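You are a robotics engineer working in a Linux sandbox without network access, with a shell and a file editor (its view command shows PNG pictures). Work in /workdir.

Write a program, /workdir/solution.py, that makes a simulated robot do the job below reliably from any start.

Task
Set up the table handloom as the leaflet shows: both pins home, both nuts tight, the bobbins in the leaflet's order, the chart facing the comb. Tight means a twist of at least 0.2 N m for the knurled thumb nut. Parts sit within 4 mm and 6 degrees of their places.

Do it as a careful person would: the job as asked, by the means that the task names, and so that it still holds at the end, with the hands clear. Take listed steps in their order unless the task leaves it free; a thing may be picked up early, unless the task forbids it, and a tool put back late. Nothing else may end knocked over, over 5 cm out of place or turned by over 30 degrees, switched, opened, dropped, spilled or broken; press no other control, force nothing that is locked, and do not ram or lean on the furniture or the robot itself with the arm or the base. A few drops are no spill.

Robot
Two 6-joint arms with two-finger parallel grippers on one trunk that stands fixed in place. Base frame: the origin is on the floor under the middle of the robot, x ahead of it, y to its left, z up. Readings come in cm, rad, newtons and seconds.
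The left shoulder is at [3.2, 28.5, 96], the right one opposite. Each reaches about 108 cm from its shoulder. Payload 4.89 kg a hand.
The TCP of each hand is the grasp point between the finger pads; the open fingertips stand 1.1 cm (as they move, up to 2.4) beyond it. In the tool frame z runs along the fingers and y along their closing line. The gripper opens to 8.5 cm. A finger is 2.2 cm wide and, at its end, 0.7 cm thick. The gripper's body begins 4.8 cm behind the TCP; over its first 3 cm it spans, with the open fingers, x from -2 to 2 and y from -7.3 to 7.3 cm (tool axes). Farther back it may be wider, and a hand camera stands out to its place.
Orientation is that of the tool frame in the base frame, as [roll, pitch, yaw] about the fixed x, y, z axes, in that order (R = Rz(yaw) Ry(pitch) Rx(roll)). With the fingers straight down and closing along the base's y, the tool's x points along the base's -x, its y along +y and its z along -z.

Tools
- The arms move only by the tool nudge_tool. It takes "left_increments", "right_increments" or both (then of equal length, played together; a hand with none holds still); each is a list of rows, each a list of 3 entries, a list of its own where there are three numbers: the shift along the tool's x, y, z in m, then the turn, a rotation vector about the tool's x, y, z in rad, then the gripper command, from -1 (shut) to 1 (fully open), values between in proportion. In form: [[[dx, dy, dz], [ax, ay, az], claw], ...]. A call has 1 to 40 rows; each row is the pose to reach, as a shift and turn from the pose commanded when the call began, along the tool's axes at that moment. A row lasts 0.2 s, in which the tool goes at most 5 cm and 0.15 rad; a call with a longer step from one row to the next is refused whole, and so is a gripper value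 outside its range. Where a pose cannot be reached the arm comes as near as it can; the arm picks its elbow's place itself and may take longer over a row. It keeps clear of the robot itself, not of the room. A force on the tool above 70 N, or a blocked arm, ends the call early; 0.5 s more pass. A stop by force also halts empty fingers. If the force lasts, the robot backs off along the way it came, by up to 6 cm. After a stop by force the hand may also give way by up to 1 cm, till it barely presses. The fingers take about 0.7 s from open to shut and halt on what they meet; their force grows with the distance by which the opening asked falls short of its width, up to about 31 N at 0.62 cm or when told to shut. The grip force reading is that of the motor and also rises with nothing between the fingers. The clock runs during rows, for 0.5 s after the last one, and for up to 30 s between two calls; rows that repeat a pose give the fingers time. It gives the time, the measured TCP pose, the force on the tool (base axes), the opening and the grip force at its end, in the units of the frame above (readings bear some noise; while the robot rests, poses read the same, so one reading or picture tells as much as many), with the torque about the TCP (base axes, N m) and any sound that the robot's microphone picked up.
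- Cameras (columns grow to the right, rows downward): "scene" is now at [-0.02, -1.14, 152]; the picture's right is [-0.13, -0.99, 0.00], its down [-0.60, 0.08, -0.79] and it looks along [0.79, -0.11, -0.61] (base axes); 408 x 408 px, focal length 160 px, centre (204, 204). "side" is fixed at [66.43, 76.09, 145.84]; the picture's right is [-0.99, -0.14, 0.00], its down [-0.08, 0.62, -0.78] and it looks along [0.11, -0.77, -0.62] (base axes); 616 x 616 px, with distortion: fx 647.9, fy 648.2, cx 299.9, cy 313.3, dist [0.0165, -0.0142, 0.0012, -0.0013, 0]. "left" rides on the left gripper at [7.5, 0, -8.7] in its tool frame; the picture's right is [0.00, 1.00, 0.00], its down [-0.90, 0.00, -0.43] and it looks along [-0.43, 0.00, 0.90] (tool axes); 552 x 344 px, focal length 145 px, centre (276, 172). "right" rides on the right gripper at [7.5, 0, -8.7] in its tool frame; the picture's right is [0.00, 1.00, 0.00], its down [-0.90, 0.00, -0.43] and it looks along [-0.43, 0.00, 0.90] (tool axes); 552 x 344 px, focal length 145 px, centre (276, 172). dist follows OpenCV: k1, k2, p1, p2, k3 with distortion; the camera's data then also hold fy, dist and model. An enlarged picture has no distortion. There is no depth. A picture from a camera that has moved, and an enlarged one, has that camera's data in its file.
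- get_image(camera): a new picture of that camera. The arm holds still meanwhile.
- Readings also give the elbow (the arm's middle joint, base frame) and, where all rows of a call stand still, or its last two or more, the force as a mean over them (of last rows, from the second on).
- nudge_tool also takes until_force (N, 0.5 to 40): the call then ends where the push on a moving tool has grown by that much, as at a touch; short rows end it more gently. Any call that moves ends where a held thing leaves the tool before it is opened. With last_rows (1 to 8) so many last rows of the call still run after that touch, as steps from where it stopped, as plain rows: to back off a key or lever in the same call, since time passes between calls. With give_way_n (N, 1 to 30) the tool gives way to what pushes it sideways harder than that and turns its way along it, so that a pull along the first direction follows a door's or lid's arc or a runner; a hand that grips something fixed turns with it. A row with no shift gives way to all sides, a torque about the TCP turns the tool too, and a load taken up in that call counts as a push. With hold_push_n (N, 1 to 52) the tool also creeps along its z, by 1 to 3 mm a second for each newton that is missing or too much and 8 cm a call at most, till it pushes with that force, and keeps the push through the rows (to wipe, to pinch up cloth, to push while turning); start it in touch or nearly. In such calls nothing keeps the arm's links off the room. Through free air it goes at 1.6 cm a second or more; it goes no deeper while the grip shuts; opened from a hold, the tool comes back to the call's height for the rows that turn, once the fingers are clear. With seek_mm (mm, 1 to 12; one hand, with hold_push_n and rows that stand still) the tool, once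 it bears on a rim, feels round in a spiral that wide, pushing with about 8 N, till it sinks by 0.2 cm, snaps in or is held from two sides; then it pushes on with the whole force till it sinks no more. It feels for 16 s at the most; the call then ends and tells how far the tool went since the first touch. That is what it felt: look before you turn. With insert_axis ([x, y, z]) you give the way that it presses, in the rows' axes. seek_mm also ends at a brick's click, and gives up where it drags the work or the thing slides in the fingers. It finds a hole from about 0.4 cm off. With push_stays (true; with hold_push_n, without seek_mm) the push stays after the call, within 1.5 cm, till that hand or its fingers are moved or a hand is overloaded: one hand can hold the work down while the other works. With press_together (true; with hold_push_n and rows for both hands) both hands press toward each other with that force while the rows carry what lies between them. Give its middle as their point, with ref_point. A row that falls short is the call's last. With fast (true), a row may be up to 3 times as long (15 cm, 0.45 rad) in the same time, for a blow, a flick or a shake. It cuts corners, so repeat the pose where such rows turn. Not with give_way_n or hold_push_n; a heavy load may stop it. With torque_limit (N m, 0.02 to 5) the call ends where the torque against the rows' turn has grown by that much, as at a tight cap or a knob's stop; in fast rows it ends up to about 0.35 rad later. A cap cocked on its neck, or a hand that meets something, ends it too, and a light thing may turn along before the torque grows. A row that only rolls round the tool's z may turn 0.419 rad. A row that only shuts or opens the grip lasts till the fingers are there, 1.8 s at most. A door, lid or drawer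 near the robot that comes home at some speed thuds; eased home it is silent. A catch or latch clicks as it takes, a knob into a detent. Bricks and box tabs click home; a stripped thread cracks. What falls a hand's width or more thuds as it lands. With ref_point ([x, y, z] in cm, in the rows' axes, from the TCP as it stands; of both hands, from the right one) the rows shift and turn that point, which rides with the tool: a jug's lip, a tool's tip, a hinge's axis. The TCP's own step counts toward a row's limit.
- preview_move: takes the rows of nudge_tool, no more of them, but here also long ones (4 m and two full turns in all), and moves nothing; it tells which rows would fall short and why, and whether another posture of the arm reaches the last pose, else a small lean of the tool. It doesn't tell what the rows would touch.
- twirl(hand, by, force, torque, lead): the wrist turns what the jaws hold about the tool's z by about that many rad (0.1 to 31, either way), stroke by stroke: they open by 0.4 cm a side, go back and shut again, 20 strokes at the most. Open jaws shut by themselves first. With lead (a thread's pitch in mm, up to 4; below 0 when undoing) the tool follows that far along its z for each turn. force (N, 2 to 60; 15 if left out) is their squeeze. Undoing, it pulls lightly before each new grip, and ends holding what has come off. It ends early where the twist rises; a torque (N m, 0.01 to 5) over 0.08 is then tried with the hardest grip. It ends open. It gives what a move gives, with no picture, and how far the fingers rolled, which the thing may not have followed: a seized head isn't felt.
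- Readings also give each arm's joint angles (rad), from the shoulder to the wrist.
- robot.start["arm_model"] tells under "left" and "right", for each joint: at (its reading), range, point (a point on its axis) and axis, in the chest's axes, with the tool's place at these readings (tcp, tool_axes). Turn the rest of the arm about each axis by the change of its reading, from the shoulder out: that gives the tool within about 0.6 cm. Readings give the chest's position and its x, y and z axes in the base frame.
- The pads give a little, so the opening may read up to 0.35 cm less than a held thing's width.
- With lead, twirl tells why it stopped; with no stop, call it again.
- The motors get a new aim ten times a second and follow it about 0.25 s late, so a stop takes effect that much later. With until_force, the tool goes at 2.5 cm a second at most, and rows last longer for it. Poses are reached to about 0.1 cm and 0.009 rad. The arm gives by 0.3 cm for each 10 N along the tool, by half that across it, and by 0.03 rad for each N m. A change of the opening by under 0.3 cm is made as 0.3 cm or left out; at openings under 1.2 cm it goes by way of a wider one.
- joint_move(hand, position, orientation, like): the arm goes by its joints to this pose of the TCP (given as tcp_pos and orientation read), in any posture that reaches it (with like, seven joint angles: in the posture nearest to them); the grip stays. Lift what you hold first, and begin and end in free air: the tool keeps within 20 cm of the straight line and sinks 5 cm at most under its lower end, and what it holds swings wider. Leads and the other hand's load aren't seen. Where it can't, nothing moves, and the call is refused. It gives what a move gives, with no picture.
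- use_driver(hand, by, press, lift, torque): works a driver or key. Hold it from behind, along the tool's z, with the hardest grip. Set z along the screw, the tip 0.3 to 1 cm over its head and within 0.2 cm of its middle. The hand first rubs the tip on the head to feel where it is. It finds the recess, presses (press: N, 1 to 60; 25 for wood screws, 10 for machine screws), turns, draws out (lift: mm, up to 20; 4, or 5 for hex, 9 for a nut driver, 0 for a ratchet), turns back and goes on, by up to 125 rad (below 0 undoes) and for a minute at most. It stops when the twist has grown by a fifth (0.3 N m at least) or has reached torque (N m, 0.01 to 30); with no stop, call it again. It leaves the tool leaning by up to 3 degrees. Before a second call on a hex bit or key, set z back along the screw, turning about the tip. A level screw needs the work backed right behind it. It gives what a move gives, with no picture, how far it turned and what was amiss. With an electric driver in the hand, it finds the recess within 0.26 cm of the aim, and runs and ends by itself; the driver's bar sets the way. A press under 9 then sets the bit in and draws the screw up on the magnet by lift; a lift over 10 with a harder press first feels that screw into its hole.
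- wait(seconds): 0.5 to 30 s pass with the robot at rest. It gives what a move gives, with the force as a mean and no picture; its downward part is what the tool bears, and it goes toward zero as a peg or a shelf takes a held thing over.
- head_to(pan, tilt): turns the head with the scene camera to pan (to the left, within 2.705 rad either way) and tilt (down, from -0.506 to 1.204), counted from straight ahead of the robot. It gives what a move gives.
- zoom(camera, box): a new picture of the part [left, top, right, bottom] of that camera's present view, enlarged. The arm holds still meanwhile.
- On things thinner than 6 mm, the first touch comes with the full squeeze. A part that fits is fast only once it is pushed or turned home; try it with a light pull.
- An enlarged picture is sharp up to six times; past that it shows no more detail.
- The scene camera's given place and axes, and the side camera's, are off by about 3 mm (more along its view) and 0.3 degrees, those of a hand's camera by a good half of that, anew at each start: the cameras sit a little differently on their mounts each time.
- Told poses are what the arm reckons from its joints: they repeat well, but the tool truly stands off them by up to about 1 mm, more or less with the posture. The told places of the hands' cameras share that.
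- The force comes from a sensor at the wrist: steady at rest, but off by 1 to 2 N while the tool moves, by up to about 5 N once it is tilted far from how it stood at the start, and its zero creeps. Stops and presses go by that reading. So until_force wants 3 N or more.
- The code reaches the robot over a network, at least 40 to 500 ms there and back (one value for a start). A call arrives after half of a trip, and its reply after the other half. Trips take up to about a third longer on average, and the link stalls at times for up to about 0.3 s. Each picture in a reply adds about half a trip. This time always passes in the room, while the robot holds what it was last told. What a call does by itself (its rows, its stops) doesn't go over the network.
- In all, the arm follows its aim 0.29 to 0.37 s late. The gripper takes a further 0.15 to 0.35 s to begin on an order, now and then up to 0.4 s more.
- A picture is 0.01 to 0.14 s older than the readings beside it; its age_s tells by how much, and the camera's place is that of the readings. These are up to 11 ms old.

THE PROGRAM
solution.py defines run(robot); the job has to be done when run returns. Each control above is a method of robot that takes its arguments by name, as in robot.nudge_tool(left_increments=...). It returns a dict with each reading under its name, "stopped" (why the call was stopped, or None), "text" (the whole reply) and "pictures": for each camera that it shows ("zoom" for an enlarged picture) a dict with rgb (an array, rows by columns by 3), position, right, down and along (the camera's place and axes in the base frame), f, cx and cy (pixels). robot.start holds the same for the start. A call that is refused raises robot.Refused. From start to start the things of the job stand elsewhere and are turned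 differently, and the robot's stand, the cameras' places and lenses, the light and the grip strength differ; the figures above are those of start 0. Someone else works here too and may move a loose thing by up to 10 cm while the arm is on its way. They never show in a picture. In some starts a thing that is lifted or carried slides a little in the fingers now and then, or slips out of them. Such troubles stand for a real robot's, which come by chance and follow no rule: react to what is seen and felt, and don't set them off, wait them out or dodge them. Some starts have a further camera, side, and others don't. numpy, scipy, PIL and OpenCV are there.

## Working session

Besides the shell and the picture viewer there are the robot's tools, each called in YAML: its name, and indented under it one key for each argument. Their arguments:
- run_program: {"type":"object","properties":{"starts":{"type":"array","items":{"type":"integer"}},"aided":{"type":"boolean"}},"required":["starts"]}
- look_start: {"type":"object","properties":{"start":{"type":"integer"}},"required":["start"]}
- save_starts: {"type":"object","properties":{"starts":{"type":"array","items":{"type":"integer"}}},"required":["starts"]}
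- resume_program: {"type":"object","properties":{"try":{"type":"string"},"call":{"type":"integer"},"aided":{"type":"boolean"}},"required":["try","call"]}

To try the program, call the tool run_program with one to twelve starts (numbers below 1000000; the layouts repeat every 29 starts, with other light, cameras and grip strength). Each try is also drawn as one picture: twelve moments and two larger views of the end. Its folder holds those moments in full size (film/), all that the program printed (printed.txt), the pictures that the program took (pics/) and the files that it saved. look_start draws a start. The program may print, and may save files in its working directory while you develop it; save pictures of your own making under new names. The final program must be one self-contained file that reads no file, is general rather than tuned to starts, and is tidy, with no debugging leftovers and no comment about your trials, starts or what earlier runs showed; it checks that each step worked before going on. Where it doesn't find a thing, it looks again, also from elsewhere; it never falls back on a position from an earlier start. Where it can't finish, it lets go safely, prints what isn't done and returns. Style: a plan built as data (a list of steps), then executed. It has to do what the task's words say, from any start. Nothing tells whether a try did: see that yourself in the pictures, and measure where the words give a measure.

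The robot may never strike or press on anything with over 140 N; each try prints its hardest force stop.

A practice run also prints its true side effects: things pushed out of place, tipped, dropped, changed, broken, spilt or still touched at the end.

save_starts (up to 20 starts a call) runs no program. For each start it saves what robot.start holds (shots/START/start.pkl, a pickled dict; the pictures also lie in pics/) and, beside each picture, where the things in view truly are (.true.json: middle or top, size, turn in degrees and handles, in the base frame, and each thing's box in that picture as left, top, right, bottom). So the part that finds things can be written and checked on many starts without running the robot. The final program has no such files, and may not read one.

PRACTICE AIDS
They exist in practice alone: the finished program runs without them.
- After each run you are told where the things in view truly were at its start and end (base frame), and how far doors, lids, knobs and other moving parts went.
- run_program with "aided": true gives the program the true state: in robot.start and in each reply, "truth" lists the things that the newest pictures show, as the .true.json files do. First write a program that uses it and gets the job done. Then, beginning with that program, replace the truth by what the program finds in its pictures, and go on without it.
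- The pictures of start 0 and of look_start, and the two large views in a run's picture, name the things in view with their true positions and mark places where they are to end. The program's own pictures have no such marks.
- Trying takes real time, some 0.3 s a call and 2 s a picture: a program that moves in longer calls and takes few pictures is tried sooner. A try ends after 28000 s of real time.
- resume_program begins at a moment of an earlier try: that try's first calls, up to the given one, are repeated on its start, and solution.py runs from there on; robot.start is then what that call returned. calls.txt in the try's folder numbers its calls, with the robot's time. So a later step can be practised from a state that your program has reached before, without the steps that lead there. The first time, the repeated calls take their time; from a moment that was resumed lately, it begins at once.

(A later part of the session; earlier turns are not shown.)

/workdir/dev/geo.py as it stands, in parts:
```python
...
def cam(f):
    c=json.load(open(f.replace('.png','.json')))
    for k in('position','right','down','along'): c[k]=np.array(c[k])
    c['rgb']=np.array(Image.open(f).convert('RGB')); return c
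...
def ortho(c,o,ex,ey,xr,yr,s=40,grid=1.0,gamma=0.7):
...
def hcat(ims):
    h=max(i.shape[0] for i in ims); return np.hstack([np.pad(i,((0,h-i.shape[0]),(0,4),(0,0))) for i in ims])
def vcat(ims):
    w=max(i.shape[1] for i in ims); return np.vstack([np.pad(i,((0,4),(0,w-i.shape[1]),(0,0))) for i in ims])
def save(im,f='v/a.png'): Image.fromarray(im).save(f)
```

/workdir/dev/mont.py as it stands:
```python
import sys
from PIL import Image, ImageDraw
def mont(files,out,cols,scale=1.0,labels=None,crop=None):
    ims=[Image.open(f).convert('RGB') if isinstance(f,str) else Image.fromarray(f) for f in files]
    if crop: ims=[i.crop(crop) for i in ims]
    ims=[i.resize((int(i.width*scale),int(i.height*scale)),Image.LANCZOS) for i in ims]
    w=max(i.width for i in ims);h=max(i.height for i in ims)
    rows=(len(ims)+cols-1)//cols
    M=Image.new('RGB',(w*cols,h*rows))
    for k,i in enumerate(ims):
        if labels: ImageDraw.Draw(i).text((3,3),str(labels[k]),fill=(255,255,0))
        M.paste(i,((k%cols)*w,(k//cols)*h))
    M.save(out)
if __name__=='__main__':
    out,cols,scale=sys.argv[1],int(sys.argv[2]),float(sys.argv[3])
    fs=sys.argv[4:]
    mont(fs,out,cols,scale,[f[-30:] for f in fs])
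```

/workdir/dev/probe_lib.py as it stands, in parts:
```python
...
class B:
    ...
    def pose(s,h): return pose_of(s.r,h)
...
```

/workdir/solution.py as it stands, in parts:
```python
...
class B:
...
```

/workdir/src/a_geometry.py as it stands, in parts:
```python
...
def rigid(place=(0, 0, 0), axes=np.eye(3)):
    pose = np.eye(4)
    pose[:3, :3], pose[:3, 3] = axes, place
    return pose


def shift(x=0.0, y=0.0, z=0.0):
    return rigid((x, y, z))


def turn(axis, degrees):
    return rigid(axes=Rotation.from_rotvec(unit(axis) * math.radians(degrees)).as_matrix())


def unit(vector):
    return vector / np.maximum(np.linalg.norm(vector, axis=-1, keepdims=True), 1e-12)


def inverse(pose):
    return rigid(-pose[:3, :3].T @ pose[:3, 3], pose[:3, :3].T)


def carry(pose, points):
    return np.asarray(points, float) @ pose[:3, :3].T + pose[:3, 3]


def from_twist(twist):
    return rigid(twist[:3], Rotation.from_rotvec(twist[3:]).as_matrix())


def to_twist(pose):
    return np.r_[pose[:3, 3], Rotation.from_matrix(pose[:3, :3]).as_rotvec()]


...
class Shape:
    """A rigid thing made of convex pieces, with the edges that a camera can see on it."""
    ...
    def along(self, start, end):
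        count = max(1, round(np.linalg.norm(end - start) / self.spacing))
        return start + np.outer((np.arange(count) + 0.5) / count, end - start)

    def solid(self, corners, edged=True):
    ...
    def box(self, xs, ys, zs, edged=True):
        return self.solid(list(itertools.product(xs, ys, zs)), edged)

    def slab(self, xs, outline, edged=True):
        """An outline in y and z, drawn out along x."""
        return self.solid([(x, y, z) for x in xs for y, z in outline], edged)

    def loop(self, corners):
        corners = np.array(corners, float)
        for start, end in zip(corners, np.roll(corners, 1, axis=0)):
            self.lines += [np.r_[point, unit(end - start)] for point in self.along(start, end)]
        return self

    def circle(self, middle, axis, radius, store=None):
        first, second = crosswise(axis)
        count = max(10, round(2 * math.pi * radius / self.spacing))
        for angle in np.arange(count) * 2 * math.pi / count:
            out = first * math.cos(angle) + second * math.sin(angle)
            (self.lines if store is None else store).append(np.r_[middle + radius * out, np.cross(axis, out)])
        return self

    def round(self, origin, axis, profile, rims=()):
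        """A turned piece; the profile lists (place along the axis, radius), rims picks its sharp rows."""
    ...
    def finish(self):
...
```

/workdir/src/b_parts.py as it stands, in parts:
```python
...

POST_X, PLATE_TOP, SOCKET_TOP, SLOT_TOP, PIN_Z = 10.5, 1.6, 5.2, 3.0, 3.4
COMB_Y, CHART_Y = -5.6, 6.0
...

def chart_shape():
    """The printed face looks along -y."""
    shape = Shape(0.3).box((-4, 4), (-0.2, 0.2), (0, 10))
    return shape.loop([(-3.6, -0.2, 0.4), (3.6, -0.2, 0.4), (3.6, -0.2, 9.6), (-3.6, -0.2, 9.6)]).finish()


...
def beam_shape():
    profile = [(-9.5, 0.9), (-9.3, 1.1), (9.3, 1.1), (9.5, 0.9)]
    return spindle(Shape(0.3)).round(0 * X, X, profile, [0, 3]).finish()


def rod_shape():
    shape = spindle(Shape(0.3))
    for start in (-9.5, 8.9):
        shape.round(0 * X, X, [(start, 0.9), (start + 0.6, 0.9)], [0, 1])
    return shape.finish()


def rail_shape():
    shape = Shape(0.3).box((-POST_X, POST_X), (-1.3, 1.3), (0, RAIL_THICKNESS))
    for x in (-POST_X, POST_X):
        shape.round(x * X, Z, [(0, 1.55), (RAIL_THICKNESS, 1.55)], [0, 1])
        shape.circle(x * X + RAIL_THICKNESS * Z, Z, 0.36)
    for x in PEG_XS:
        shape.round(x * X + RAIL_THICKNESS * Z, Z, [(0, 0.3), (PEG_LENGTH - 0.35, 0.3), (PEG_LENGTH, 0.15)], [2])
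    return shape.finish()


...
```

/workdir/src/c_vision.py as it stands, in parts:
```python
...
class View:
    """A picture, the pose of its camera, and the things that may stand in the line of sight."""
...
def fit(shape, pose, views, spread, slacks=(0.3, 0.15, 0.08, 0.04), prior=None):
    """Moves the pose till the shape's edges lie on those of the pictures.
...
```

View /workdir/v/a.png

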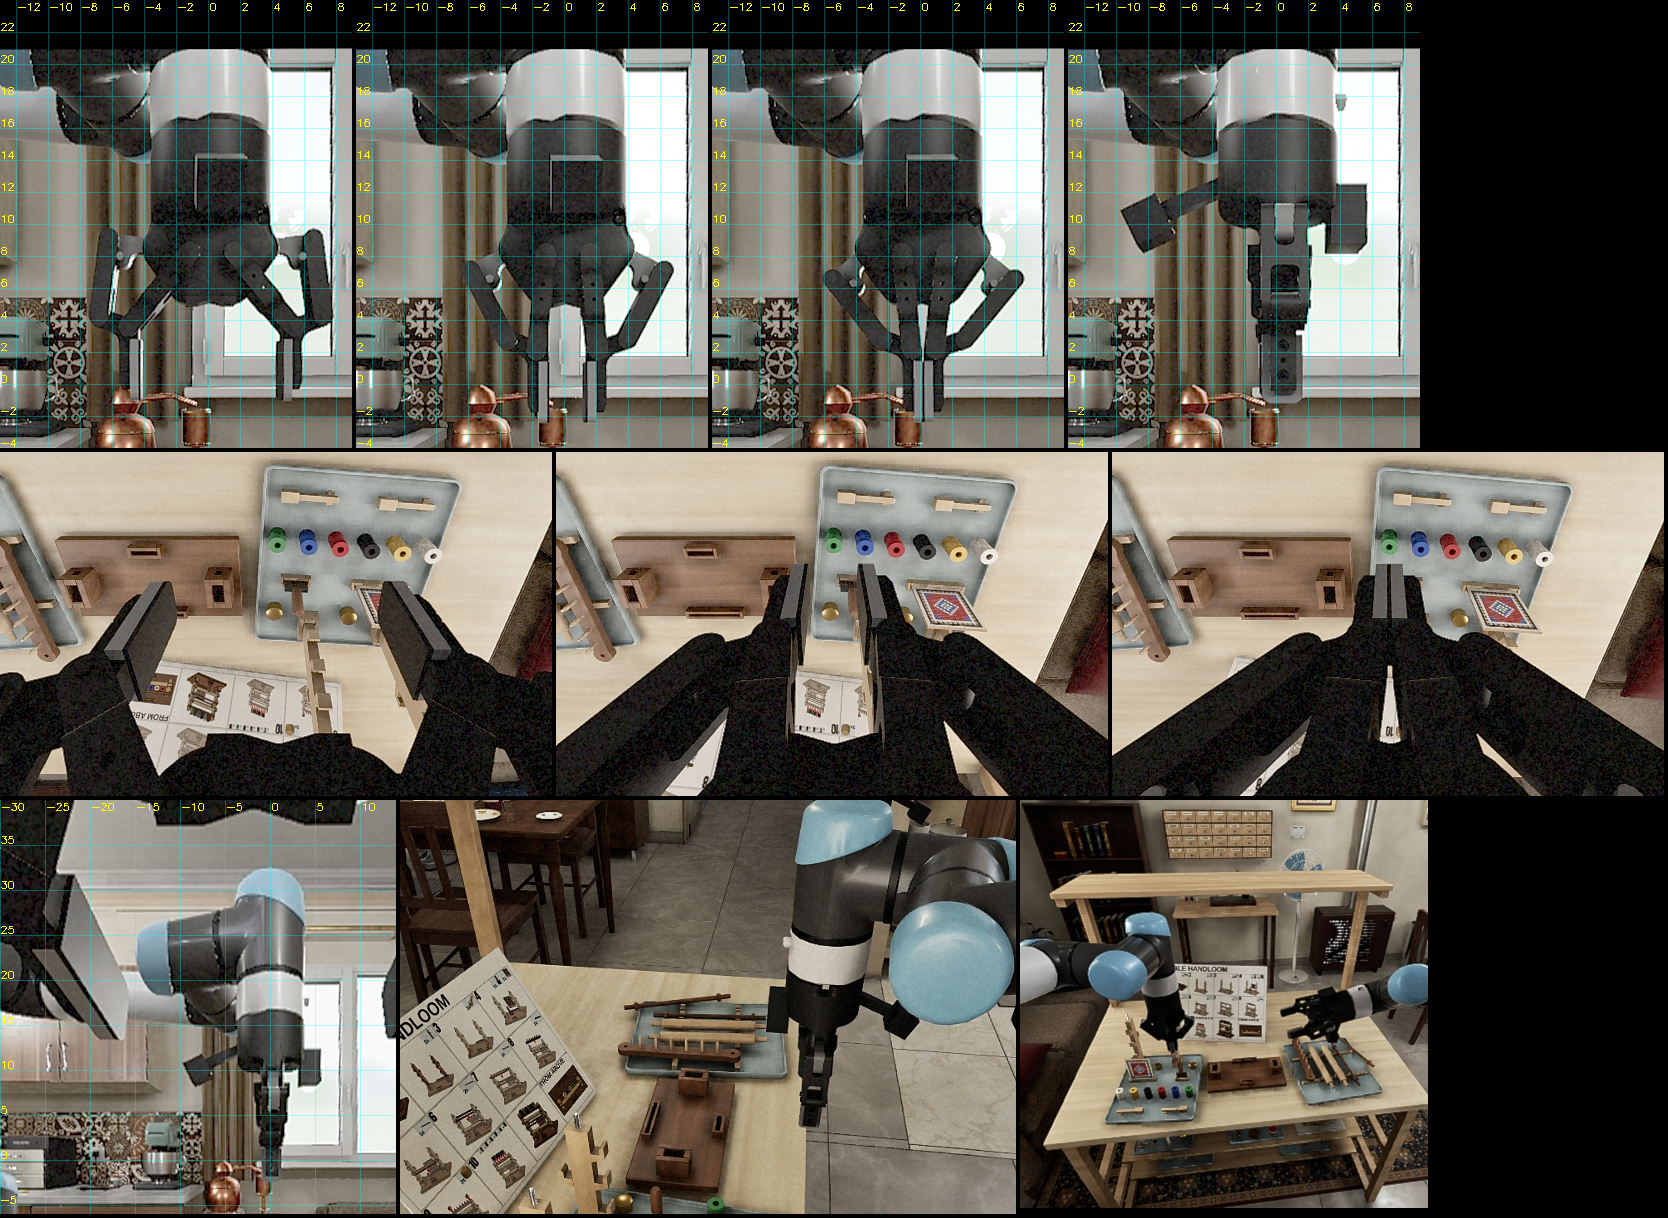

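```bash
cd /workdir; python3 - <<'E'
import re
s=open('src/b_parts.py').read()
a=s.index('POST_X, PLATE_TOP'); b=s.index('def chart_shape')
s=s[:a]+'''POST_X, PLATE_TOP, SOCKET_TOP, SOCKET_FACE, SLOT_TOP, PIN_Z = 10.5, 1.8, 5.2, 2.53, 3.0, 3.4
COMB_Y, CHART_Y = -5.62, 6.0
POST_LENGTH, STUD_LENGTH, HOOK_Y, HOOK_SEATS = 20.0, 2.2, 2.08, (6.2, 11.6, 16.6)
PIN_HEAD, PIN_SHANK = 2.4, 5.6
RAIL_THICKNESS, PEG_LENGTH, PEG_XS = 1.2, 2.4, (-7.5, -4.5, -1.5, 1.5, 4.5, 7.5)
NUT_RADIUS, NUT_HEIGHT, BOBBIN_RADIUS, BOBBIN_HEIGHT = 1.3, 1.8, 1.2, 3.6
SQUARE = ((-1, -1), (1, -1), (1, 1), (-1, 1))


def add_pocket(shape, x, y, inner, wall, foot, top):
    """Four walls round an opening whose mouth is chamfered."""
    outer = np.add(inner, wall)
    for side in (-1, 1):
        cuts = [[(side * near, foot), (side * far, foot), (side * far, top), (side * (near + 0.22), top),
                 (side * near, top - 0.25)] for near, far in zip(inner, outer)]
        shape.solid([(x + a, y + b, z) for a, z in cuts[0] for b in (-outer[1], outer[1])], False)
        shape.solid([(x + a, y + b, z) for b, z in cuts[1] for a in (-inner[0], inner[0])], False)
    for half, z in ((outer, top), (outer, foot), (inner, top - 0.25)):
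        shape.loop([(x + a * half[0], y + b * half[1], z) for a, b in SQUARE])
    for a, b in SQUARE:
        shape.line((x + a * outer[0], y + b * outer[1], foot), (x + a * outer[0], y + b * outer[1], top))


def base_shape():
    shape = Shape(0.4).box((-13.43, 13.43), (-7.14, 7.14), (0.05, PLATE_TOP - 0.05))
    for x in (-POST_X, POST_X):
        add_pocket(shape, x, 0, (0.82, 1.52), 1.0, PLATE_TOP - 0.05, SOCKET_TOP)
        for y in (-SOCKET_FACE, SOCKET_FACE):
            shape.loop([(x + a * 0.46, y, PIN_Z + b * 0.46) for a, b in SQUARE])
    add_pocket(shape, 0, COMB_Y, (1.87, 0.37), 0.5, PLATE_TOP - 0.05, SLOT_TOP)
    add_pocket(shape, 0, CHART_Y, (4.1, 0.26), 0.5, PLATE_TOP - 0.05, SLOT_TOP)
    return shape.finish()


def upright_shape():
    shape = Shape(0.4).box((-0.79, 0.79), (-1.49, 1.49), (0, POST_LENGTH))
    bracket = ((1.49, -1.4), (3.3, -0.6), (3.3, 0), (1.49, 0))
    lip = ((2.66, 0), (3.3, 0), (3.3, 1.3), (3.0, 1.3), (2.66, 0.9))
    for side, z in [(-1, seat) for seat in HOOK_SEATS] + [(1, HOOK_SEATS[1])]:
        for outline in (bracket, lip):
            shape.slab((-0.79, 0.79), [(side * y, z + up) for y, up in outline])
    return shape.round(POST_LENGTH * Z, Z, [(0, 0.29), (STUD_LENGTH - 0.1, 0.29), (STUD_LENGTH, 0.2)], [2]).finish()


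def pin_shape():
    """The pin points along y; its origin is in the middle of the head's shoulder."""
    shape = Shape(0.2).box((-0.77, 0.77), (-PIN_HEAD, 0), (-0.77, 0.77))
    sections = ((0, 0.41), (PIN_SHANK - 0.2, 0.41), (PIN_SHANK, 0.22))
    return shape.solid([(a * half, y, b * half) for y, half in sections for a, b in SQUARE]).finish()


def comb_shape():
    shape = Shape(0.2).box((-1.8, 1.8), (-0.3, 0.3), (0, 3.2))
    return shape.round(0 * Z, Z, [(3.2, 0.6), (4.1, 0.8), (7.75, 0.8), (8.35, 0.5)], [3]).finish()


'''+s[b:]
s=s.replace("shape = Shape(0.3).box((-4, 4)","shape = Shape(0.3).box((-3.98, 3.98)").replace("[(-3.6, -0.2, 0.4), (3.6, -0.2, 0.4), (3.6, -0.2, 9.6), (-3.6, -0.2, 9.6)]","[(-3.5, -0.2, 1.09), (3.5, -0.2, 1.09), (3.5, -0.2, 9.6), (-3.5, -0.2, 9.6)]")
s=s.replace("[(-9.5, 0.9), (-9.3, 1.1), (9.3, 1.1), (9.5, 0.9)]","[(-9.55, 0.88), (-9.32, 1.1), (9.32, 1.1), (9.55, 0.88)]").replace("for start in (-9.5, 8.9)","for start in (-9.55, 9.0)").replace("start + 0.6","start + 0.55").replace("(-1.3, 1.3), (0, RAIL","(-1.27, 1.27), (0, RAIL")
open('src/b_parts.py','w').write(s)
s=open('src/a_geometry.py').read()
a=s.index('    def loop'); b=s.index('    def circle')
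s=s[:a]+'''    def line(self, start, end):
        start, end = np.array([start, end], float)
        self.lines += [np.r_[point, unit(end - start)] for point in self.along(start, end)]

    def loop(self, corners):
        for start, end in itertools.pairwise(corners + corners[:1]):
            self.line(start, end)
        return self

'''+s[b:]
open('src/a_geometry.py','w').write(s)
E
cat > dev/probe2.py <<'E'

def tool(yaw=0,tilt=0,roll=0): return turn(Z,yaw)@turn(Y,-tilt)@rigid(axes=np.diag([-1.,1,-1]))@turn(Z,roll)
def P(x,y,z,a=0): return shift(x,y,z)@turn(Z,a)
def show(T): return f'{np.round(T[:3,3],2)} {np.round(Rotation.from_matrix(T[:3,:3]).as_euler("xyz",degrees=True),2)}'
class A:
    def __init__(s,robot,h):
        s.robot,s.h=robot,h; s.read(robot.start); s.cmd=s.T.copy(); s.g=1; s.mount=np.eye(4)
    def read(s,r):
        s.r=r; s.T=rigid(r[s.h+'_tcp_pos'],Rotation.from_euler('xyz',r[s.h+'_orientation']).as_matrix())
    def go(s,T,gap=None,step=4.0,hold=0,quiet=False,tag='',**kw):
        if gap is not None: s.g=float(np.clip(gap/8.5*2-1,-1,1))
        d=to_twist(inverse(s.cmd)@T)
        n=int(max(1,np.ceil(np.linalg.norm(d[:3])/step),np.ceil(np.linalg.norm(d[3:])/0.13)))
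        rows=[[list(d[:3]*min(k/n,1)/100),list(d[3:]*min(k/n,1)),s.g] for k in range(1,n+1+hold)]
        s.read(s.robot.nudge_tool(**{s.h+'_increments':rows},**kw)); r=s.r;h=s.h
        s.cmd=T if not (r['stopped'] or kw.get('hold_push_n')) else s.T.copy()
        e=to_twist(inverse(T)@s.T)
        if not quiet:
            extra={k:v for k,v in r.items() if not k.startswith(('left_','right_','chest','head','text','truth','pictures','time_s','stopped','left joints','right joints'))}
            print(tag,h,np.round(T[:3,3],2),'err',np.round(s.T[:3,3]-T[:3,3],2),np.round(e[3:],3),r['stopped'],'F',r.get(h+'_mean force',r[h+'_contact_force']),'M',r[h+'_wrist_torque'],'gap',r[h+'_finger_gap'],r[h+'_finger_force'],r['time_s'],extra or '')
        return r
    def shot(s,target,half,other=None):
        c=s.T[:3,3]+s.T[:3,:3]@[7.5,0,-8.7]
        ax=s.T[:3,:3]@np.array([[0,1,0],[-.902,0,-.431],[-.431,0,.902]]).T
        v=ax.T@(np.array(target)-c); f=144.8
        u=276+f*v[0]/v[2]; w=172+f*v[1]/v[2]; hh=min(172,max(f*half/v[2],344/12)); hw=hh*552/344
        u=np.clip(u,hw,552-hw); w=np.clip(w,hh,344-hh)
        r=s.robot.zoom(camera=s.h,box=[int(u-hw),int(w-hh),int(u+hw),int(w+hh)])
        return View(r['pictures']['zoom'],s.mount)
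E
cat src/a_geometry.py src/b_parts.py src/c_vision.py dev/probe2.py > solution.py; cat >> solution.py <<'E'
def run(robot):
    L=A(robot,'left');R=A(robot,'right')
    L.mount=from_twist(np.r_[-0.024,-0.115,0.064,np.radians([-0.327,-0.004,0.063])])
    T=shift(70,20,105)@tool(0,30)
    L.go(T)
    for k in range(3): L.go(T,tag='same')
    for dx in (0.05,0.1,0.15,0.2,0.15,0.1,0.05,0,0.5,0): L.go(shift(dx)@T,tag='small')
    for a in (0.2,0.4,0.6,0.4,0.2,0): L.go(T@turn(Y,a),tag='rot')
    U=P(89.7,17.33,74.6,-94.8); B=P(80.5,-7,74,-90); up=upright_shape(); base=base_shape()
    G=shift(0,-0.9,19.0)@tool(90,30)
    L.go(U@G@shift(z=-8),gap=5); L.go(U@G,step=1.5); L.go(U@G,gap=0,hold=1)
    L.go(shift(z=4)@U@G,step=1)
    L.go(shift(z=8)@U@G,step=2)
    goal=B@shift(-10.5,0,1.8)
    L.go(shift(z=8)@goal@G); L.go(shift(z=4.6)@goal@G,step=1,hold=1)
    v=L.shot(carry(goal,[0,0,8]),9); v2=L.shot(carry(goal,[0,0,3.5]),3)
    Uh,w=fit(up,L.T@inverse(G),[v,v2],[.1,.3,.3,2,.5,.5]); print('held',show(Uh),w)
    v.covers=v2.covers=[(up,Uh)]
    B2,w=fit(base,B,[v,v2],[.3,.3,.05,.1,.1,1]); print('base',show(B2),w)
    G=inverse(Uh)@L.T; goal=B2@shift(-10.5,0,1.8)
    for z in (3.8,3.4,3.0,2.5,1.5,0.5,0,-0.3):
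        r=L.go(shift(z=z)@goal@G,step=.3,until_force=6,tag=f'ins {z}')
        if r['stopped']: break
    L.go(L.cmd,gap=4,hold=1); L.go(L.cmd@shift(z=-6))
    v=L.shot(carry(goal,[0,0,10]),12)
    print('placed',show(fit(up,goal,[v],[.1,.3,.3,2,.5,.5])[0]))
    Pn=P(66.93,15.17,75.4,-4.7); pin=pin_shape()
    G=shift(0,-2.45,1.9)@tool(90,38)
    L.go(shift(65,5,100)@tool(45,38))
    L.go(shift(z=6)@Pn@G,gap=3.5); L.go(Pn@G,step=1,until_force=8); L.go(L.cmd,gap=0,hold=1)
    L.go(shift(z=8)@Pn@G,step=2)
    goal=B2@shift(-10.5,-2.53,3.4)
    L.go(goal@shift(0,-8,6)@G);L.go(goal@shift(0,-6.2,0)@G,step=1,hold=1)
    v=L.shot(carry(goal,[0,-3,0]),3.5)
    Ph,w=fit(pin,L.T@inverse(G),[v],[.1,.3,.3,2,.5,.5]); print('held',show(Ph),w)
    v.covers=[(pin,Ph)]
    B3,w=fit(base,B2,[v],[.1,.1,.1,.1,.1,.3]); print('base',show(B3),w)
    G=inverse(Ph)@L.T; goal=B3@shift(-10.5,-2.53,3.4)
    for y in (5.8,5.4,5,4.6,4.2,3.5,2.5,2,1.5,1.2,.9,.6,.3,0,-.3):
        r=L.go(goal@shift(y=-y)@G,step=.3,hold=2,tag=f'pin {y}')
    R.go(shift(72,-14,88)@tool(70,40))
    R.shot(carry(goal,[0,0,0]),5)
    L.go(L.cmd,gap=4,hold=1); L.go(L.cmd@shift(z=-5))
    L.shot(carry(goal,[0,0,0]),5)
E
```

```text
(no output)
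```

run_program:
  starts: [0]
  aided: true

```text
start 0: the program ran to its end; ended at 103 s after 68 calls; force stops 0; side effects: none; picture: runs/007_start0/film.png
truly, at the start (base frame, cm): loom base middle [80.5, -7.0, 76.6], turned -90.0 degrees; locking pin middle [68.1, 30.1, 75.4], turned -5.0 degrees; loom upright middle [89.7, 17.3, 85.7], turned -95.0 degrees; locking pin middle [67.0, 16.7, 75.4], turned -5.0 degrees; loom upright middle [90.7, 30.3, 85.7], turned -95.0 degrees; warp beam middle [80.1, -33.9, 76.7], turned 5.0 degrees; warp beam middle [80.5, -38.9, 76.7], turned 5.0 degrees; head rail middle [85.1, -28.7, 77.4], turned 1.0 degrees; heddle rod middle [88.6, -49.2, 75.9], turned -159.0 degrees; red wool bobbin middle [73.7, 20.9, 76.4], turned -95.0 degrees; blue wool bobbin middle [73.3, 16.6, 76.4], turned -95.0 degrees; yellow wool bobbin middle [74.4, 29.7, 76.4], turned -95.0 degrees; cream wool bobbin middle [74.8, 34.1, 76.4], turned -95.0 degrees; green wool bobbin middle [73.0, 12.2, 76.4], turned -95.0 degrees; black wool bobbin middle [74.1, 25.3, 76.4], turned -95.0 degrees; carpet chart middle [82.0, 28.5, 79.6], turned -95.0 degrees
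truly, at the end (base frame, cm): loom base middle [80.6, -7.0, 76.6], turned -91.0 degrees; locking pin middle [68.1, 30.1, 75.4], turned -5.0 degrees; loom upright middle [80.7, 3.5, 86.9], turned -91.0 degrees; locking pin middle [79.7, 3.4, 77.3], turned -90.0 degrees; loom upright middle [90.7, 30.3, 85.7], turned -95.0 degrees; warp beam middle [80.1, -33.9, 76.7], turned 5.0 degrees; warp beam middle [80.5, -38.9, 76.7], turned 5.0 degrees; head rail middle [85.1, -28.7, 77.4], turned 1.0 degrees; heddle rod middle [88.6, -49.2, 75.9], turned -159.0 degrees; red wool bobbin middle [73.7, 20.9, 76.4], turned -95.0 degrees; blue wool bobbin middle [73.3, 16.6, 76.4], turned -95.0 degrees; yellow wool bobbin middle [74.4, 29.7, 76.4], turned -95.0 degrees; cream wool bobbin middle [74.8, 34.1, 76.4], turned -95.0 degrees; green wool bobbin middle [73.0, 12.2, 76.4], turned -95.0 degrees; black wool bobbin middle [74.1, 25.3, 76.4], turned -95.0 degrees; carpet chart middle [82.0, 28.5, 79.6], turned -95.0 degrees
[0.04, 0.2, 0.04] gap 1.59 31.0 71.9 
pin 5.4 left [70.14  3.47 79.43] err [-0.02 -0.04 -0.02] [-0.     0.002  0.002] None F [-0.43, -0.78, 1.14] M [0.09, 0.04, 0.08] gap 1.59 31.3 73.6 
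pin 5 left [70.54  3.47 79.43] err [ 0.01 -0.01  0.  ] [-0.     0.002  0.002] None F [-0.46, -1.01, 1.62] M [0.11, 0.1, 0.1] gap 1.59 31.0 75.3 
pin 4.6 left [70.94  3.46 79.43] err [0.04 0.03 0.02] [0.002 0.002 0.002] None F [-0.05, -0.54, 1.19] M [0.04, 0.05, 0.06] gap 1.59 30.4 77.0 
pin 4.2 left [71.34  3.46 79.43] err [-0.05 -0.01  0.03] [-0.     0.002  0.002] None F [-0.14, -0.31, 0.82] M [0.07, 0.07, 0.1] gap 1.59 31.3 78.7 
pin 3.5 left [72.04  3.45 79.43] err [-0.01 -0.    0.05] [-0.     0.002  0.002] None F [0.22, -0.08, 1.3] M [0.01, 0.14, 0.03] gap 1.59 30.8 80.6 
pin 2.5 left [73.04  3.44 79.43] err [ 0.04 -0.01  0.01] [-0.     0.002  0.002] None F [-0.36, -0.52, 1.75] M [0.15, 0.1, 0.14] gap 1.59 30.5 82.7 
pin 2 left [73.54  3.44 79.43] err [0.04 0.04 0.01] [0.002 0.002 0.002] None F [-0.84, -0.68, 1.47] M [0.08, 0.03, 0.07] gap 1.59 30.8 84.4 
pin 1.5 left [74.04  3.43 79.43] err [-0.01 -0.    0.02] [-0.     0.002  0.002] None F [-0.26, -0.43, 2.29] M [0.02, 0.17, 0.03] gap 1.59 30.9 86.1 
pin 1.2 left [74.34  3.43 79.43] err [-0.03 -0.02  0.02] [-0.001  0.004  0.001] None F [-0.72, 0.4, 1.65] M [0.06, 0.17, 0.12] gap 1.59 30.8 87.8 
pin 0.9 left [74.64  3.42 79.43] err [0.   0.04 0.02] [0.001 0.002 0.002] None F [-0.92, -1.42, 1.21] M [0.14, 0.07, 0.12] gap 1.59 30.7 89.4 
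pin 0.6 left [74.94  3.42 79.43] err [-0.01  0.02  0.01] [-0.     0.002  0.002] None F [-0.42, -0.56, 1.52] M [0.07, 0.09, 0.08] gap 1.59 30.6 90.9 
pin 0.3 left [75.24  3.42 79.43] err [-0.02  0.01  0.  ] [-0.001  0.002  0.001] None F [-1.54, 0.08, 1.72] M [0.1, -0.02, 0.12] gap 1.59 30.5 92.6 
pin 0 left [75.54  3.41 79.43] err [ 0.   -0.01 -0.01] [-0.001  0.002  0.001] None F [-1.17, 0.5, 1.56] M [0.08, 0.07, 0.15] gap 1.59 30.9 94.0 
pin -0.3 left [75.84  3.41 79.43] err [-0.02 -0.    0.01] [-0.001  0.005  0.001] None F [-1.65, 0.2, -0.86] M [0.11, 0.17, 0.14] gap 1.59 30.8 95.6 
 right [ 72. -14.  88.] err [0.02 0.03 0.07] [-0.003  0.003 -0.001] None F [0.5, -2.1, 2.0] M [-0.01, 0.1, 0.11] gap 8.53 0.1 98.7 
 left [75.84  3.41 79.43] err [ 0.03 -0.    0.06] [ 0.002 -0.003  0.001] None F [-0.68, -1.08, 0.76] M [0.11, 0.05, 0.09] gap 4.0 0.2 100.9 
 left [72.79  3.45 83.39] err [-0.01  0.01  0.09] [ 0.002 -0.005  0.001] None F [-0.3, -0.6, 1.4] M [0.07, 0.09, 0.05] gap 4.0 0.1 102.3
```

```bash
cd /workdir; cut -c1-190 runs/007_start0/printed.txt | head -54; python3 dev/mont.py v/a.png 3 1 runs/007_start0/pics/*zoom.png
```

```text
 left [ 70.  20. 105.] err [-0.03  0.01 -0.01] [-0.002 -0.     0.003] None F [-0.1, -0.8, 1.3] M [0.08, 0.08, 0.05] gap 8.53 0.0 1.8 
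same left [ 70.  20. 105.] err [-0.04 -0.01  0.  ] [-0.002 -0.     0.003] None F [-0.12, -0.81, 1.2] M [0.11, 0.08, 0.05] gap 8.53 0.1 2.9 
same left [ 70.  20. 105.] err [-0.04 -0.01 -0.01] [-0.002 -0.     0.003] None F [-0.06, -0.79, 1.2] M [0.09, 0.07, 0.05] gap 8.53 0.0 4.0 
same left [ 70.  20. 105.] err [-0.04 -0.01  0.  ] [-0.002 -0.     0.003] None F [-0.07, -0.8, 1.2] M [0.1, 0.08, 0.04] gap 8.53 0.0 5.1 
small left [ 70.05  20.   105.  ] err [-0.09 -0.01  0.  ] [-0.002 -0.     0.003] None F [-0.1, -0.8, 1.3] M [0.1, 0.08, 0.04] gap 8.53 0.1 6.3 
small left [ 70.1  20.  105. ] err [-0.01  0.06  0.  ] [-0.002 -0.     0.003] None F [-0.2, -0.8, 1.3] M [0.08, 0.06, 0.06] gap 8.53 0.0 7.4 
small left [ 70.15  20.   105.  ] err [-0.06  0.05  0.01] [-0.002 -0.     0.003] None F [-0.2, -0.8, 1.0] M [0.08, 0.04, 0.05] gap 8.53 0.1 8.5 
small left [ 70.2  20.  105. ] err [ 0.    0.05 -0.01] [-0.002 -0.     0.003] None F [0.0, -1.0, 1.0] M [0.11, 0.07, 0.06] gap 8.53 0.1 9.6 
small left [ 70.15  20.   105.  ] err [-0.07  0.05  0.02] [-0.002 -0.001  0.003] None F [-0.1, -1.3, 1.5] M [0.15, 0.08, 0.1] gap 8.53 0.1 10.8 
small left [ 70.1  20.  105. ] err [-0.01  0.05  0.01] [-0.002  0.001  0.003] None F [-0.3, -1.4, 1.2] M [0.17, 0.04, 0.09] gap 8.53 0.1 11.8 
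small left [ 70.05  20.   105.  ] err [0.04 0.05 0.01] [-0.002  0.001  0.003] None F [-0.3, -1.3, 1.4] M [0.15, 0.05, 0.09] gap 8.53 0.1 12.9 
small left [ 70.  20. 105.] err [-0.06 -0.04 -0.01] [-0.002  0.001  0.003] None F [0.2, -0.5, 1.5] M [0.05, 0.14, 0.03] gap 8.53 0.1 14.1 
small left [ 70.5  20.  105. ] err [-0.02  0.02  0.02] [-0.002  0.001  0.003] None F [-0.1, -0.5, 1.0] M [0.04, 0.05, 0.04] gap 8.53 0.0 15.2 
small left [ 70.  20. 105.] err [-0.07  0.   -0.01] [-0.002 -0.001  0.003] None F [-0.1, -1.0, 1.1] M [0.13, 0.08, 0.08] gap 8.53 0.0 16.3 
rot left [ 70.  20. 105.] err [-0.06  0.01 -0.02] [-0.002 -0.004  0.003] None F [0.1, -1.0, 1.2] M [0.12, 0.1, 0.07] gap 8.53 0.1 17.4 
rot left [ 70.  20. 105.] err [-0.02  0.02  0.03] [0.006 0.002 0.001] None F [-0.3, -0.9, 0.6] M [0.12, 0.0, 0.06] gap 8.53 0.0 18.5 
rot left [ 70.  20. 105.] err [-0.03  0.03  0.02] [ 0.006 -0.002  0.001] None F [-0.4, -1.0, 0.7] M [0.13, 0.0, 0.07] gap 8.53 0.1 19.6 
rot left [ 70.  20. 105.] err [-0.03  0.03  0.02] [0.006 0.002 0.001] None F [-0.3, -1.0, 0.8] M [0.11, 0.02, 0.07] gap 8.53 0.0 20.8 
rot left [ 70.  20. 105.] err [-0.03  0.02  0.02] [0.006 0.005 0.001] None F [-0.3, -1.1, 0.5] M [0.14, 0.0, 0.07] gap 8.53 0.0 21.8 
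rot left [ 70.  20. 105.] err [-0.05  0.01  0.01] [-0.002 -0.     0.003] None F [0.4, -0.6, 1.0] M [0.08, 0.13, 0.06] gap 8.53 0.1 22.9 
 left [ 84.82  17.74 100.53] err [0.02 0.03 0.02] [-0.002  0.004 -0.003] None F [0.3, -0.8, 1.3] M [0.1, 0.13, 0.06] gap 5.05 0.1 24.8 
 left [88.8  17.41 93.6 ] err [-0.02  0.03  0.  ] [-0.003  0.002 -0.004] None F [0.1, -0.6, 1.7] M [0.06, 0.14, 0.05] gap 5.05 0.1 26.9 
 left [88.8  17.41 93.6 ] err [-0.02  0.03 -0.01] [-0.003  0.002 -0.003] None F [0.12, -0.54, 1.63] M [0.08, 0.13, 0.05] gap 1.59 30.5 29.1 
 left [88.8  17.41 97.6 ] err [-0.02  0.04 -0.04] [-0.002  0.004 -0.003] None F [-0.5, -0.6, 0.1] M [0.07, 0.02, 0.04] gap 1.59 30.4 31.0 
 left [ 88.8   17.41 101.6 ] err [ 0.03  0.02 -0.02] [-0.002  0.002 -0.003] None F [-0.2, -0.8, 0.1] M [0.1, 0.06, 0.06] gap 1.59 30.9 32.5 
 left [ 79.6   3.5 102.8] err [0.02 0.01 0.05] [-0.001 -0.001 -0.005] None F [0.2, 0.0, 0.1] M [-0.01, 0.11, 0.0] gap 1.59 31.1 34.4 
 left [79.6  3.5 99.4] err [ 0.02  0.03 -0.01] [-0.    -0.001 -0.003] None F [-0.1, -0.6, 1.2] M [0.07, 0.15, 0.05] gap 1.59 30.9 36.3 
held [80.63  3.55 80.55] [  0.71  -0.15 -89.91] 0.7269255889629336
base [80.44 -6.98 73.99] [-5.000e-02 -4.000e-02 -9.058e+01] 0.622374666812276
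ins 3.8 left [79.79  3.48 98.44] err [-0.03  0.02  0.03] [-0.002 -0.006 -0.003] None F [0.0, -0.1, 0.1] M [0.0, 0.09, 0.02] gap 1.59 31.4 39.0 
ins 3.4 left [79.79  3.48 98.04] err [-0.01  0.03  0.01] [-0.002 -0.005 -0.003] None F [0.1, -0.4, 0.0] M [0.05, 0.08, 0.03] gap 1.59 30.3 40.2 
ins 3.0 left [79.79  3.48 97.64] err [-0.01  0.04  0.02] [ 0.    -0.003 -0.003] None F [-0.6, -0.4, 0.9] M [0.01, 0.13, 0.02] gap 1.59 31.4 41.6 
ins 2.5 left [79.79  3.48 97.14] err [0.   0.05 0.01] [ 0.    -0.005 -0.003] None F [0.0, -0.8, 0.2] M [0.04, 0.14, 0.05] gap 1.59 31.2 42.9 
ins 1.5 left [79.79  3.48 96.14] err [0.01 0.04 0.01] [ 0.    -0.005 -0.003] None F [0.2, -1.1, 0.6] M [0.04, 0.13, 0.08] gap 1.59 31.2 44.5 
ins 0.5 left [79.79  3.48 95.14] err [0.   0.01 0.01] [ 0.    -0.005 -0.003] None F [0.3, -1.3, 0.4] M [0.12, 0.16, 0.09] gap 1.59 30.7 46.2 
ins 0 left [79.79  3.48 94.64] err [0.   0.04 0.15] [ 0.    -0.006 -0.003] None F [0.4, -0.6, 3.2] M [0.05, 0.19, 0.05] gap 1.59 31.0 47.5 
ins -0.3 left [79.79  3.48 94.34] err [-0.02  0.02  0.45] [-0.002 -0.008 -0.003] None F [0.2, -0.4, 8.6] M [0.08, 0.02, 0.04] gap 1.59 31.7 48.7 
 left [79.79  3.48 94.34] err [-0.04  0.02  0.45] [-0.002 -0.008 -0.003] None F [0.26, -0.52, 1.55] M [0.05, 0.15, 0.04] gap 4.0 0.3 50.9 
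 left [76.85  3.5  99.57] err [ 0.02 -0.   -0.04] [-0.002  0.001 -0.002] None F [0.0, -0.4, 1.1] M [0.05, 0.09, 0.04] gap 4.0 0.1 52.1 
placed [80.54  3.55 75.74] [-2.70e-01  4.00e-02 -9.04e+01]
 left [ 65.   5. 100.] err [-0.03  0.06  0.05] [ 0.005 -0.003 -0.003] None F [0.1, 0.7, 1.2] M [-0.15, 0.07, -0.02] gap 4.0 0.1 54.9 
 left [66.73 12.73 83.3 ] err [-0.01  0.03  0.03] [-0.001 -0.002 -0.003] None F [0.6, 0.3, 0.7] M [-0.12, 0.04, 0.07] gap 3.51 0.0 57.0 
 left [66.73 12.73 77.3 ] err [ 0.04  0.04 -0.01] [ 0.    -0.002 -0.001] None F [0.6, 1.0, 0.4] M [-0.17, 0.05, 0.07] gap 3.51 0.1 60.3 
 left [66.73 12.73 77.3 ] err [ 0.04  0.04 -0.  ] [ 0.     0.    -0.001] None F [0.56, 1.06, 0.36] M [-0.16, 0.04, 0.09] gap 1.59 31.0 62.2 
 left [66.73 12.73 85.3 ] err [ 0.01 -0.01  0.04] [ 0.     0.    -0.001] None F [0.0, 0.8, 0.6] M [-0.16, -0.02, 0.0] gap 1.59 30.8 63.9 
 left [67.57  3.66 85.29] err [0.04 0.05 0.06] [-0.002  0.001 -0.002] None F [0.0, -1.3, 1.5] M [0.14, 0.12, 0.13] gap 1.59 30.8 67.2 
 left [69.37  3.64 79.29] err [-0.01 -0.    0.02] [-0.005  0.    -0.005] None F [-0.8, -1.1, 1.7] M [0.1, 0.06, 0.09] gap 1.59 30.8 69.8 
held [71.86  3.73 77.36] [ 4.400e-01 -2.000e-02 -9.016e+01] 0.775343369021757
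base [80.45 -7.04 74.07] [ 3.00e-02 -6.00e-02 -9.06e+01] 0.3829316383637123
pin 5.8 left [69.74  3.48 79.43] err [0.01 0.01 0.01] [0.002 0.002 0.002] None F [-0.05, -0.64, 2.11] M [0.04, 0.2, 0.04] gap 1.59 31.0 71.9 
pin 5.4 left [70.14  3.47 79.43] err [-0.02 -0.04 -0.02] [-0.     0.002  0.002] None F [-0.43, -0.78, 1.14] M [0.09, 0.04, 0.08] gap 1.59 31.3 73.6 
pin 5 left [70.54  3.47 79.43] err [ 0.01 -0.01  0.  ] [-0.     0.002  0.002] None F [-0.46, -1.01, 1.62] M [0.11, 0.1, 0.1] gap 1.59 31.0 75.3 
pin 4.6 left [70.94  3.46 79.43] err [0.04 0.03 0.02] [0.002 0.002 0.002] None F [-0.05, -0.54, 1.19] M [0.04, 0.05, 0.06] gap 1.59 30.4 77.0 
pin 4.2 left [71.34  3.46 79.43] err [-0.05 -0.01  0.03] [-0.     0.002  0.002] None F [-0.14, -0.31, 0.82] M [0.07, 0.07, 0.1] gap 1.59 31.3 78.7 
```

View /workdir/v/a.png

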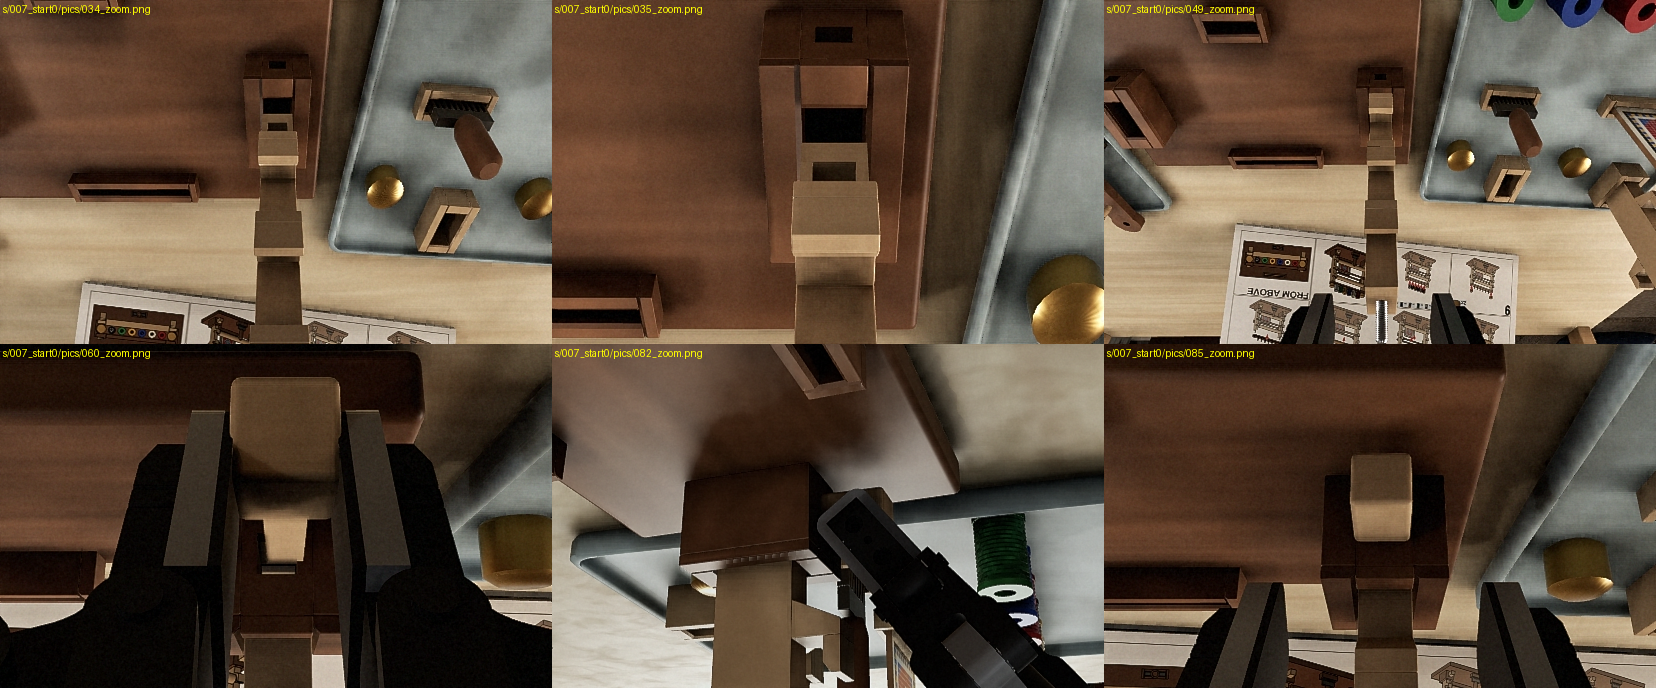

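```bash
cd /workdir; cat > dev/t6.py <<'E'
from lib import *
from geo import proj
def C(run,i,m):
    c=cam(f'runs/{run}/pics/{i:03d}_zoom.png'); v=View(c,m); c['position']=v.pose[:3,3];c['right'],c['down'],c['along']=v.pose[:3,:3].T; return c
ml,pl=pickle.load(open('dev/l5.pkl','rb'));mr,pr=pickle.load(open('dev/r5.pkl','rb'))
a=np.radians(-94.7); ex=np.array([np.cos(a),np.sin(a),0]);ey=np.array([-np.sin(a),np.cos(a),0])
o=np.array([73.9,23.19,75.4])
A=ortho(C('005_start0',82,ml),o,ex,ey,(-16,16),(-13,23),16,2)
B=ortho(C('005_start0',105,ml),o,ex,ey,(-16,16),(-13,23),16,2)
A2=ortho(C('003_start0',5,np.eye(4)),o,ex,ey,(-16,16),(-13,23),16,2)
a=np.radians(4.85-90); fx=np.array([np.cos(a),np.sin(a),0]);fy=np.array([-np.sin(a),np.cos(a),0])
o2=np.array([80.58,-38.885,75.4])
D=ortho(C('005_start0',49,mr),o2,fx,fy,(-17,15),(-18,18),16,2)
E=ortho(C('005_start0',62,mr),o2,fx,fy,(-17,15),(-18,18),16,2)
F=ortho(C('005_start0',55,mr),o2,fx,fy,(-17,15),(-18,18),16,2)
save(vcat([hcat([A,B,A2]),hcat([D,E,F])]))
T=shift(*o[:2],74)@turn(Z,-94.7)
for p in pl: print(show(inverse(T)@p))
E
python3 dev/t6.py
```

```text
[ 4.54  16.239  0.761] rpy [ 0.233 -0.15  -0.254]
[-8.501 16.213  0.746] rpy [ 0.115 -0.005 -0.007]
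[ 8.338 -6.295  1.412] rpy [ 0.481  1.231 89.801]
[-5.165 -6.299  1.376] rpy [ 0.612  0.814 89.6  ]
[7.509 7.749 0.859] rpy [ 0.607 -0.214  0.501]
[-6.031  7.722  0.611] rpy [0.241 0.132 0.045]
[-2.028 13.74   0.578] rpy [ 0.363 -2.118 95.488]
[29.56   9.033  0.031] rpy [ 0.145 -0.087  4.513]
[ 2.198 -0.003  0.623] rpy [-0.28   0.063 86.912]
[ 6.597 -0.     0.628] rpy [-0.297 -0.001 86.909]
[-6.602  0.005  0.624] rpy [-0.398  0.046 88.843]
[-11.012  -0.021   0.632] rpy [ 0.02   0.487 99.527]
[10.985 -0.     0.627] rpy [-0.217  0.002 86.488]
[-2.198 -0.004  0.616] rpy [-0.352  0.084 87.013]
```

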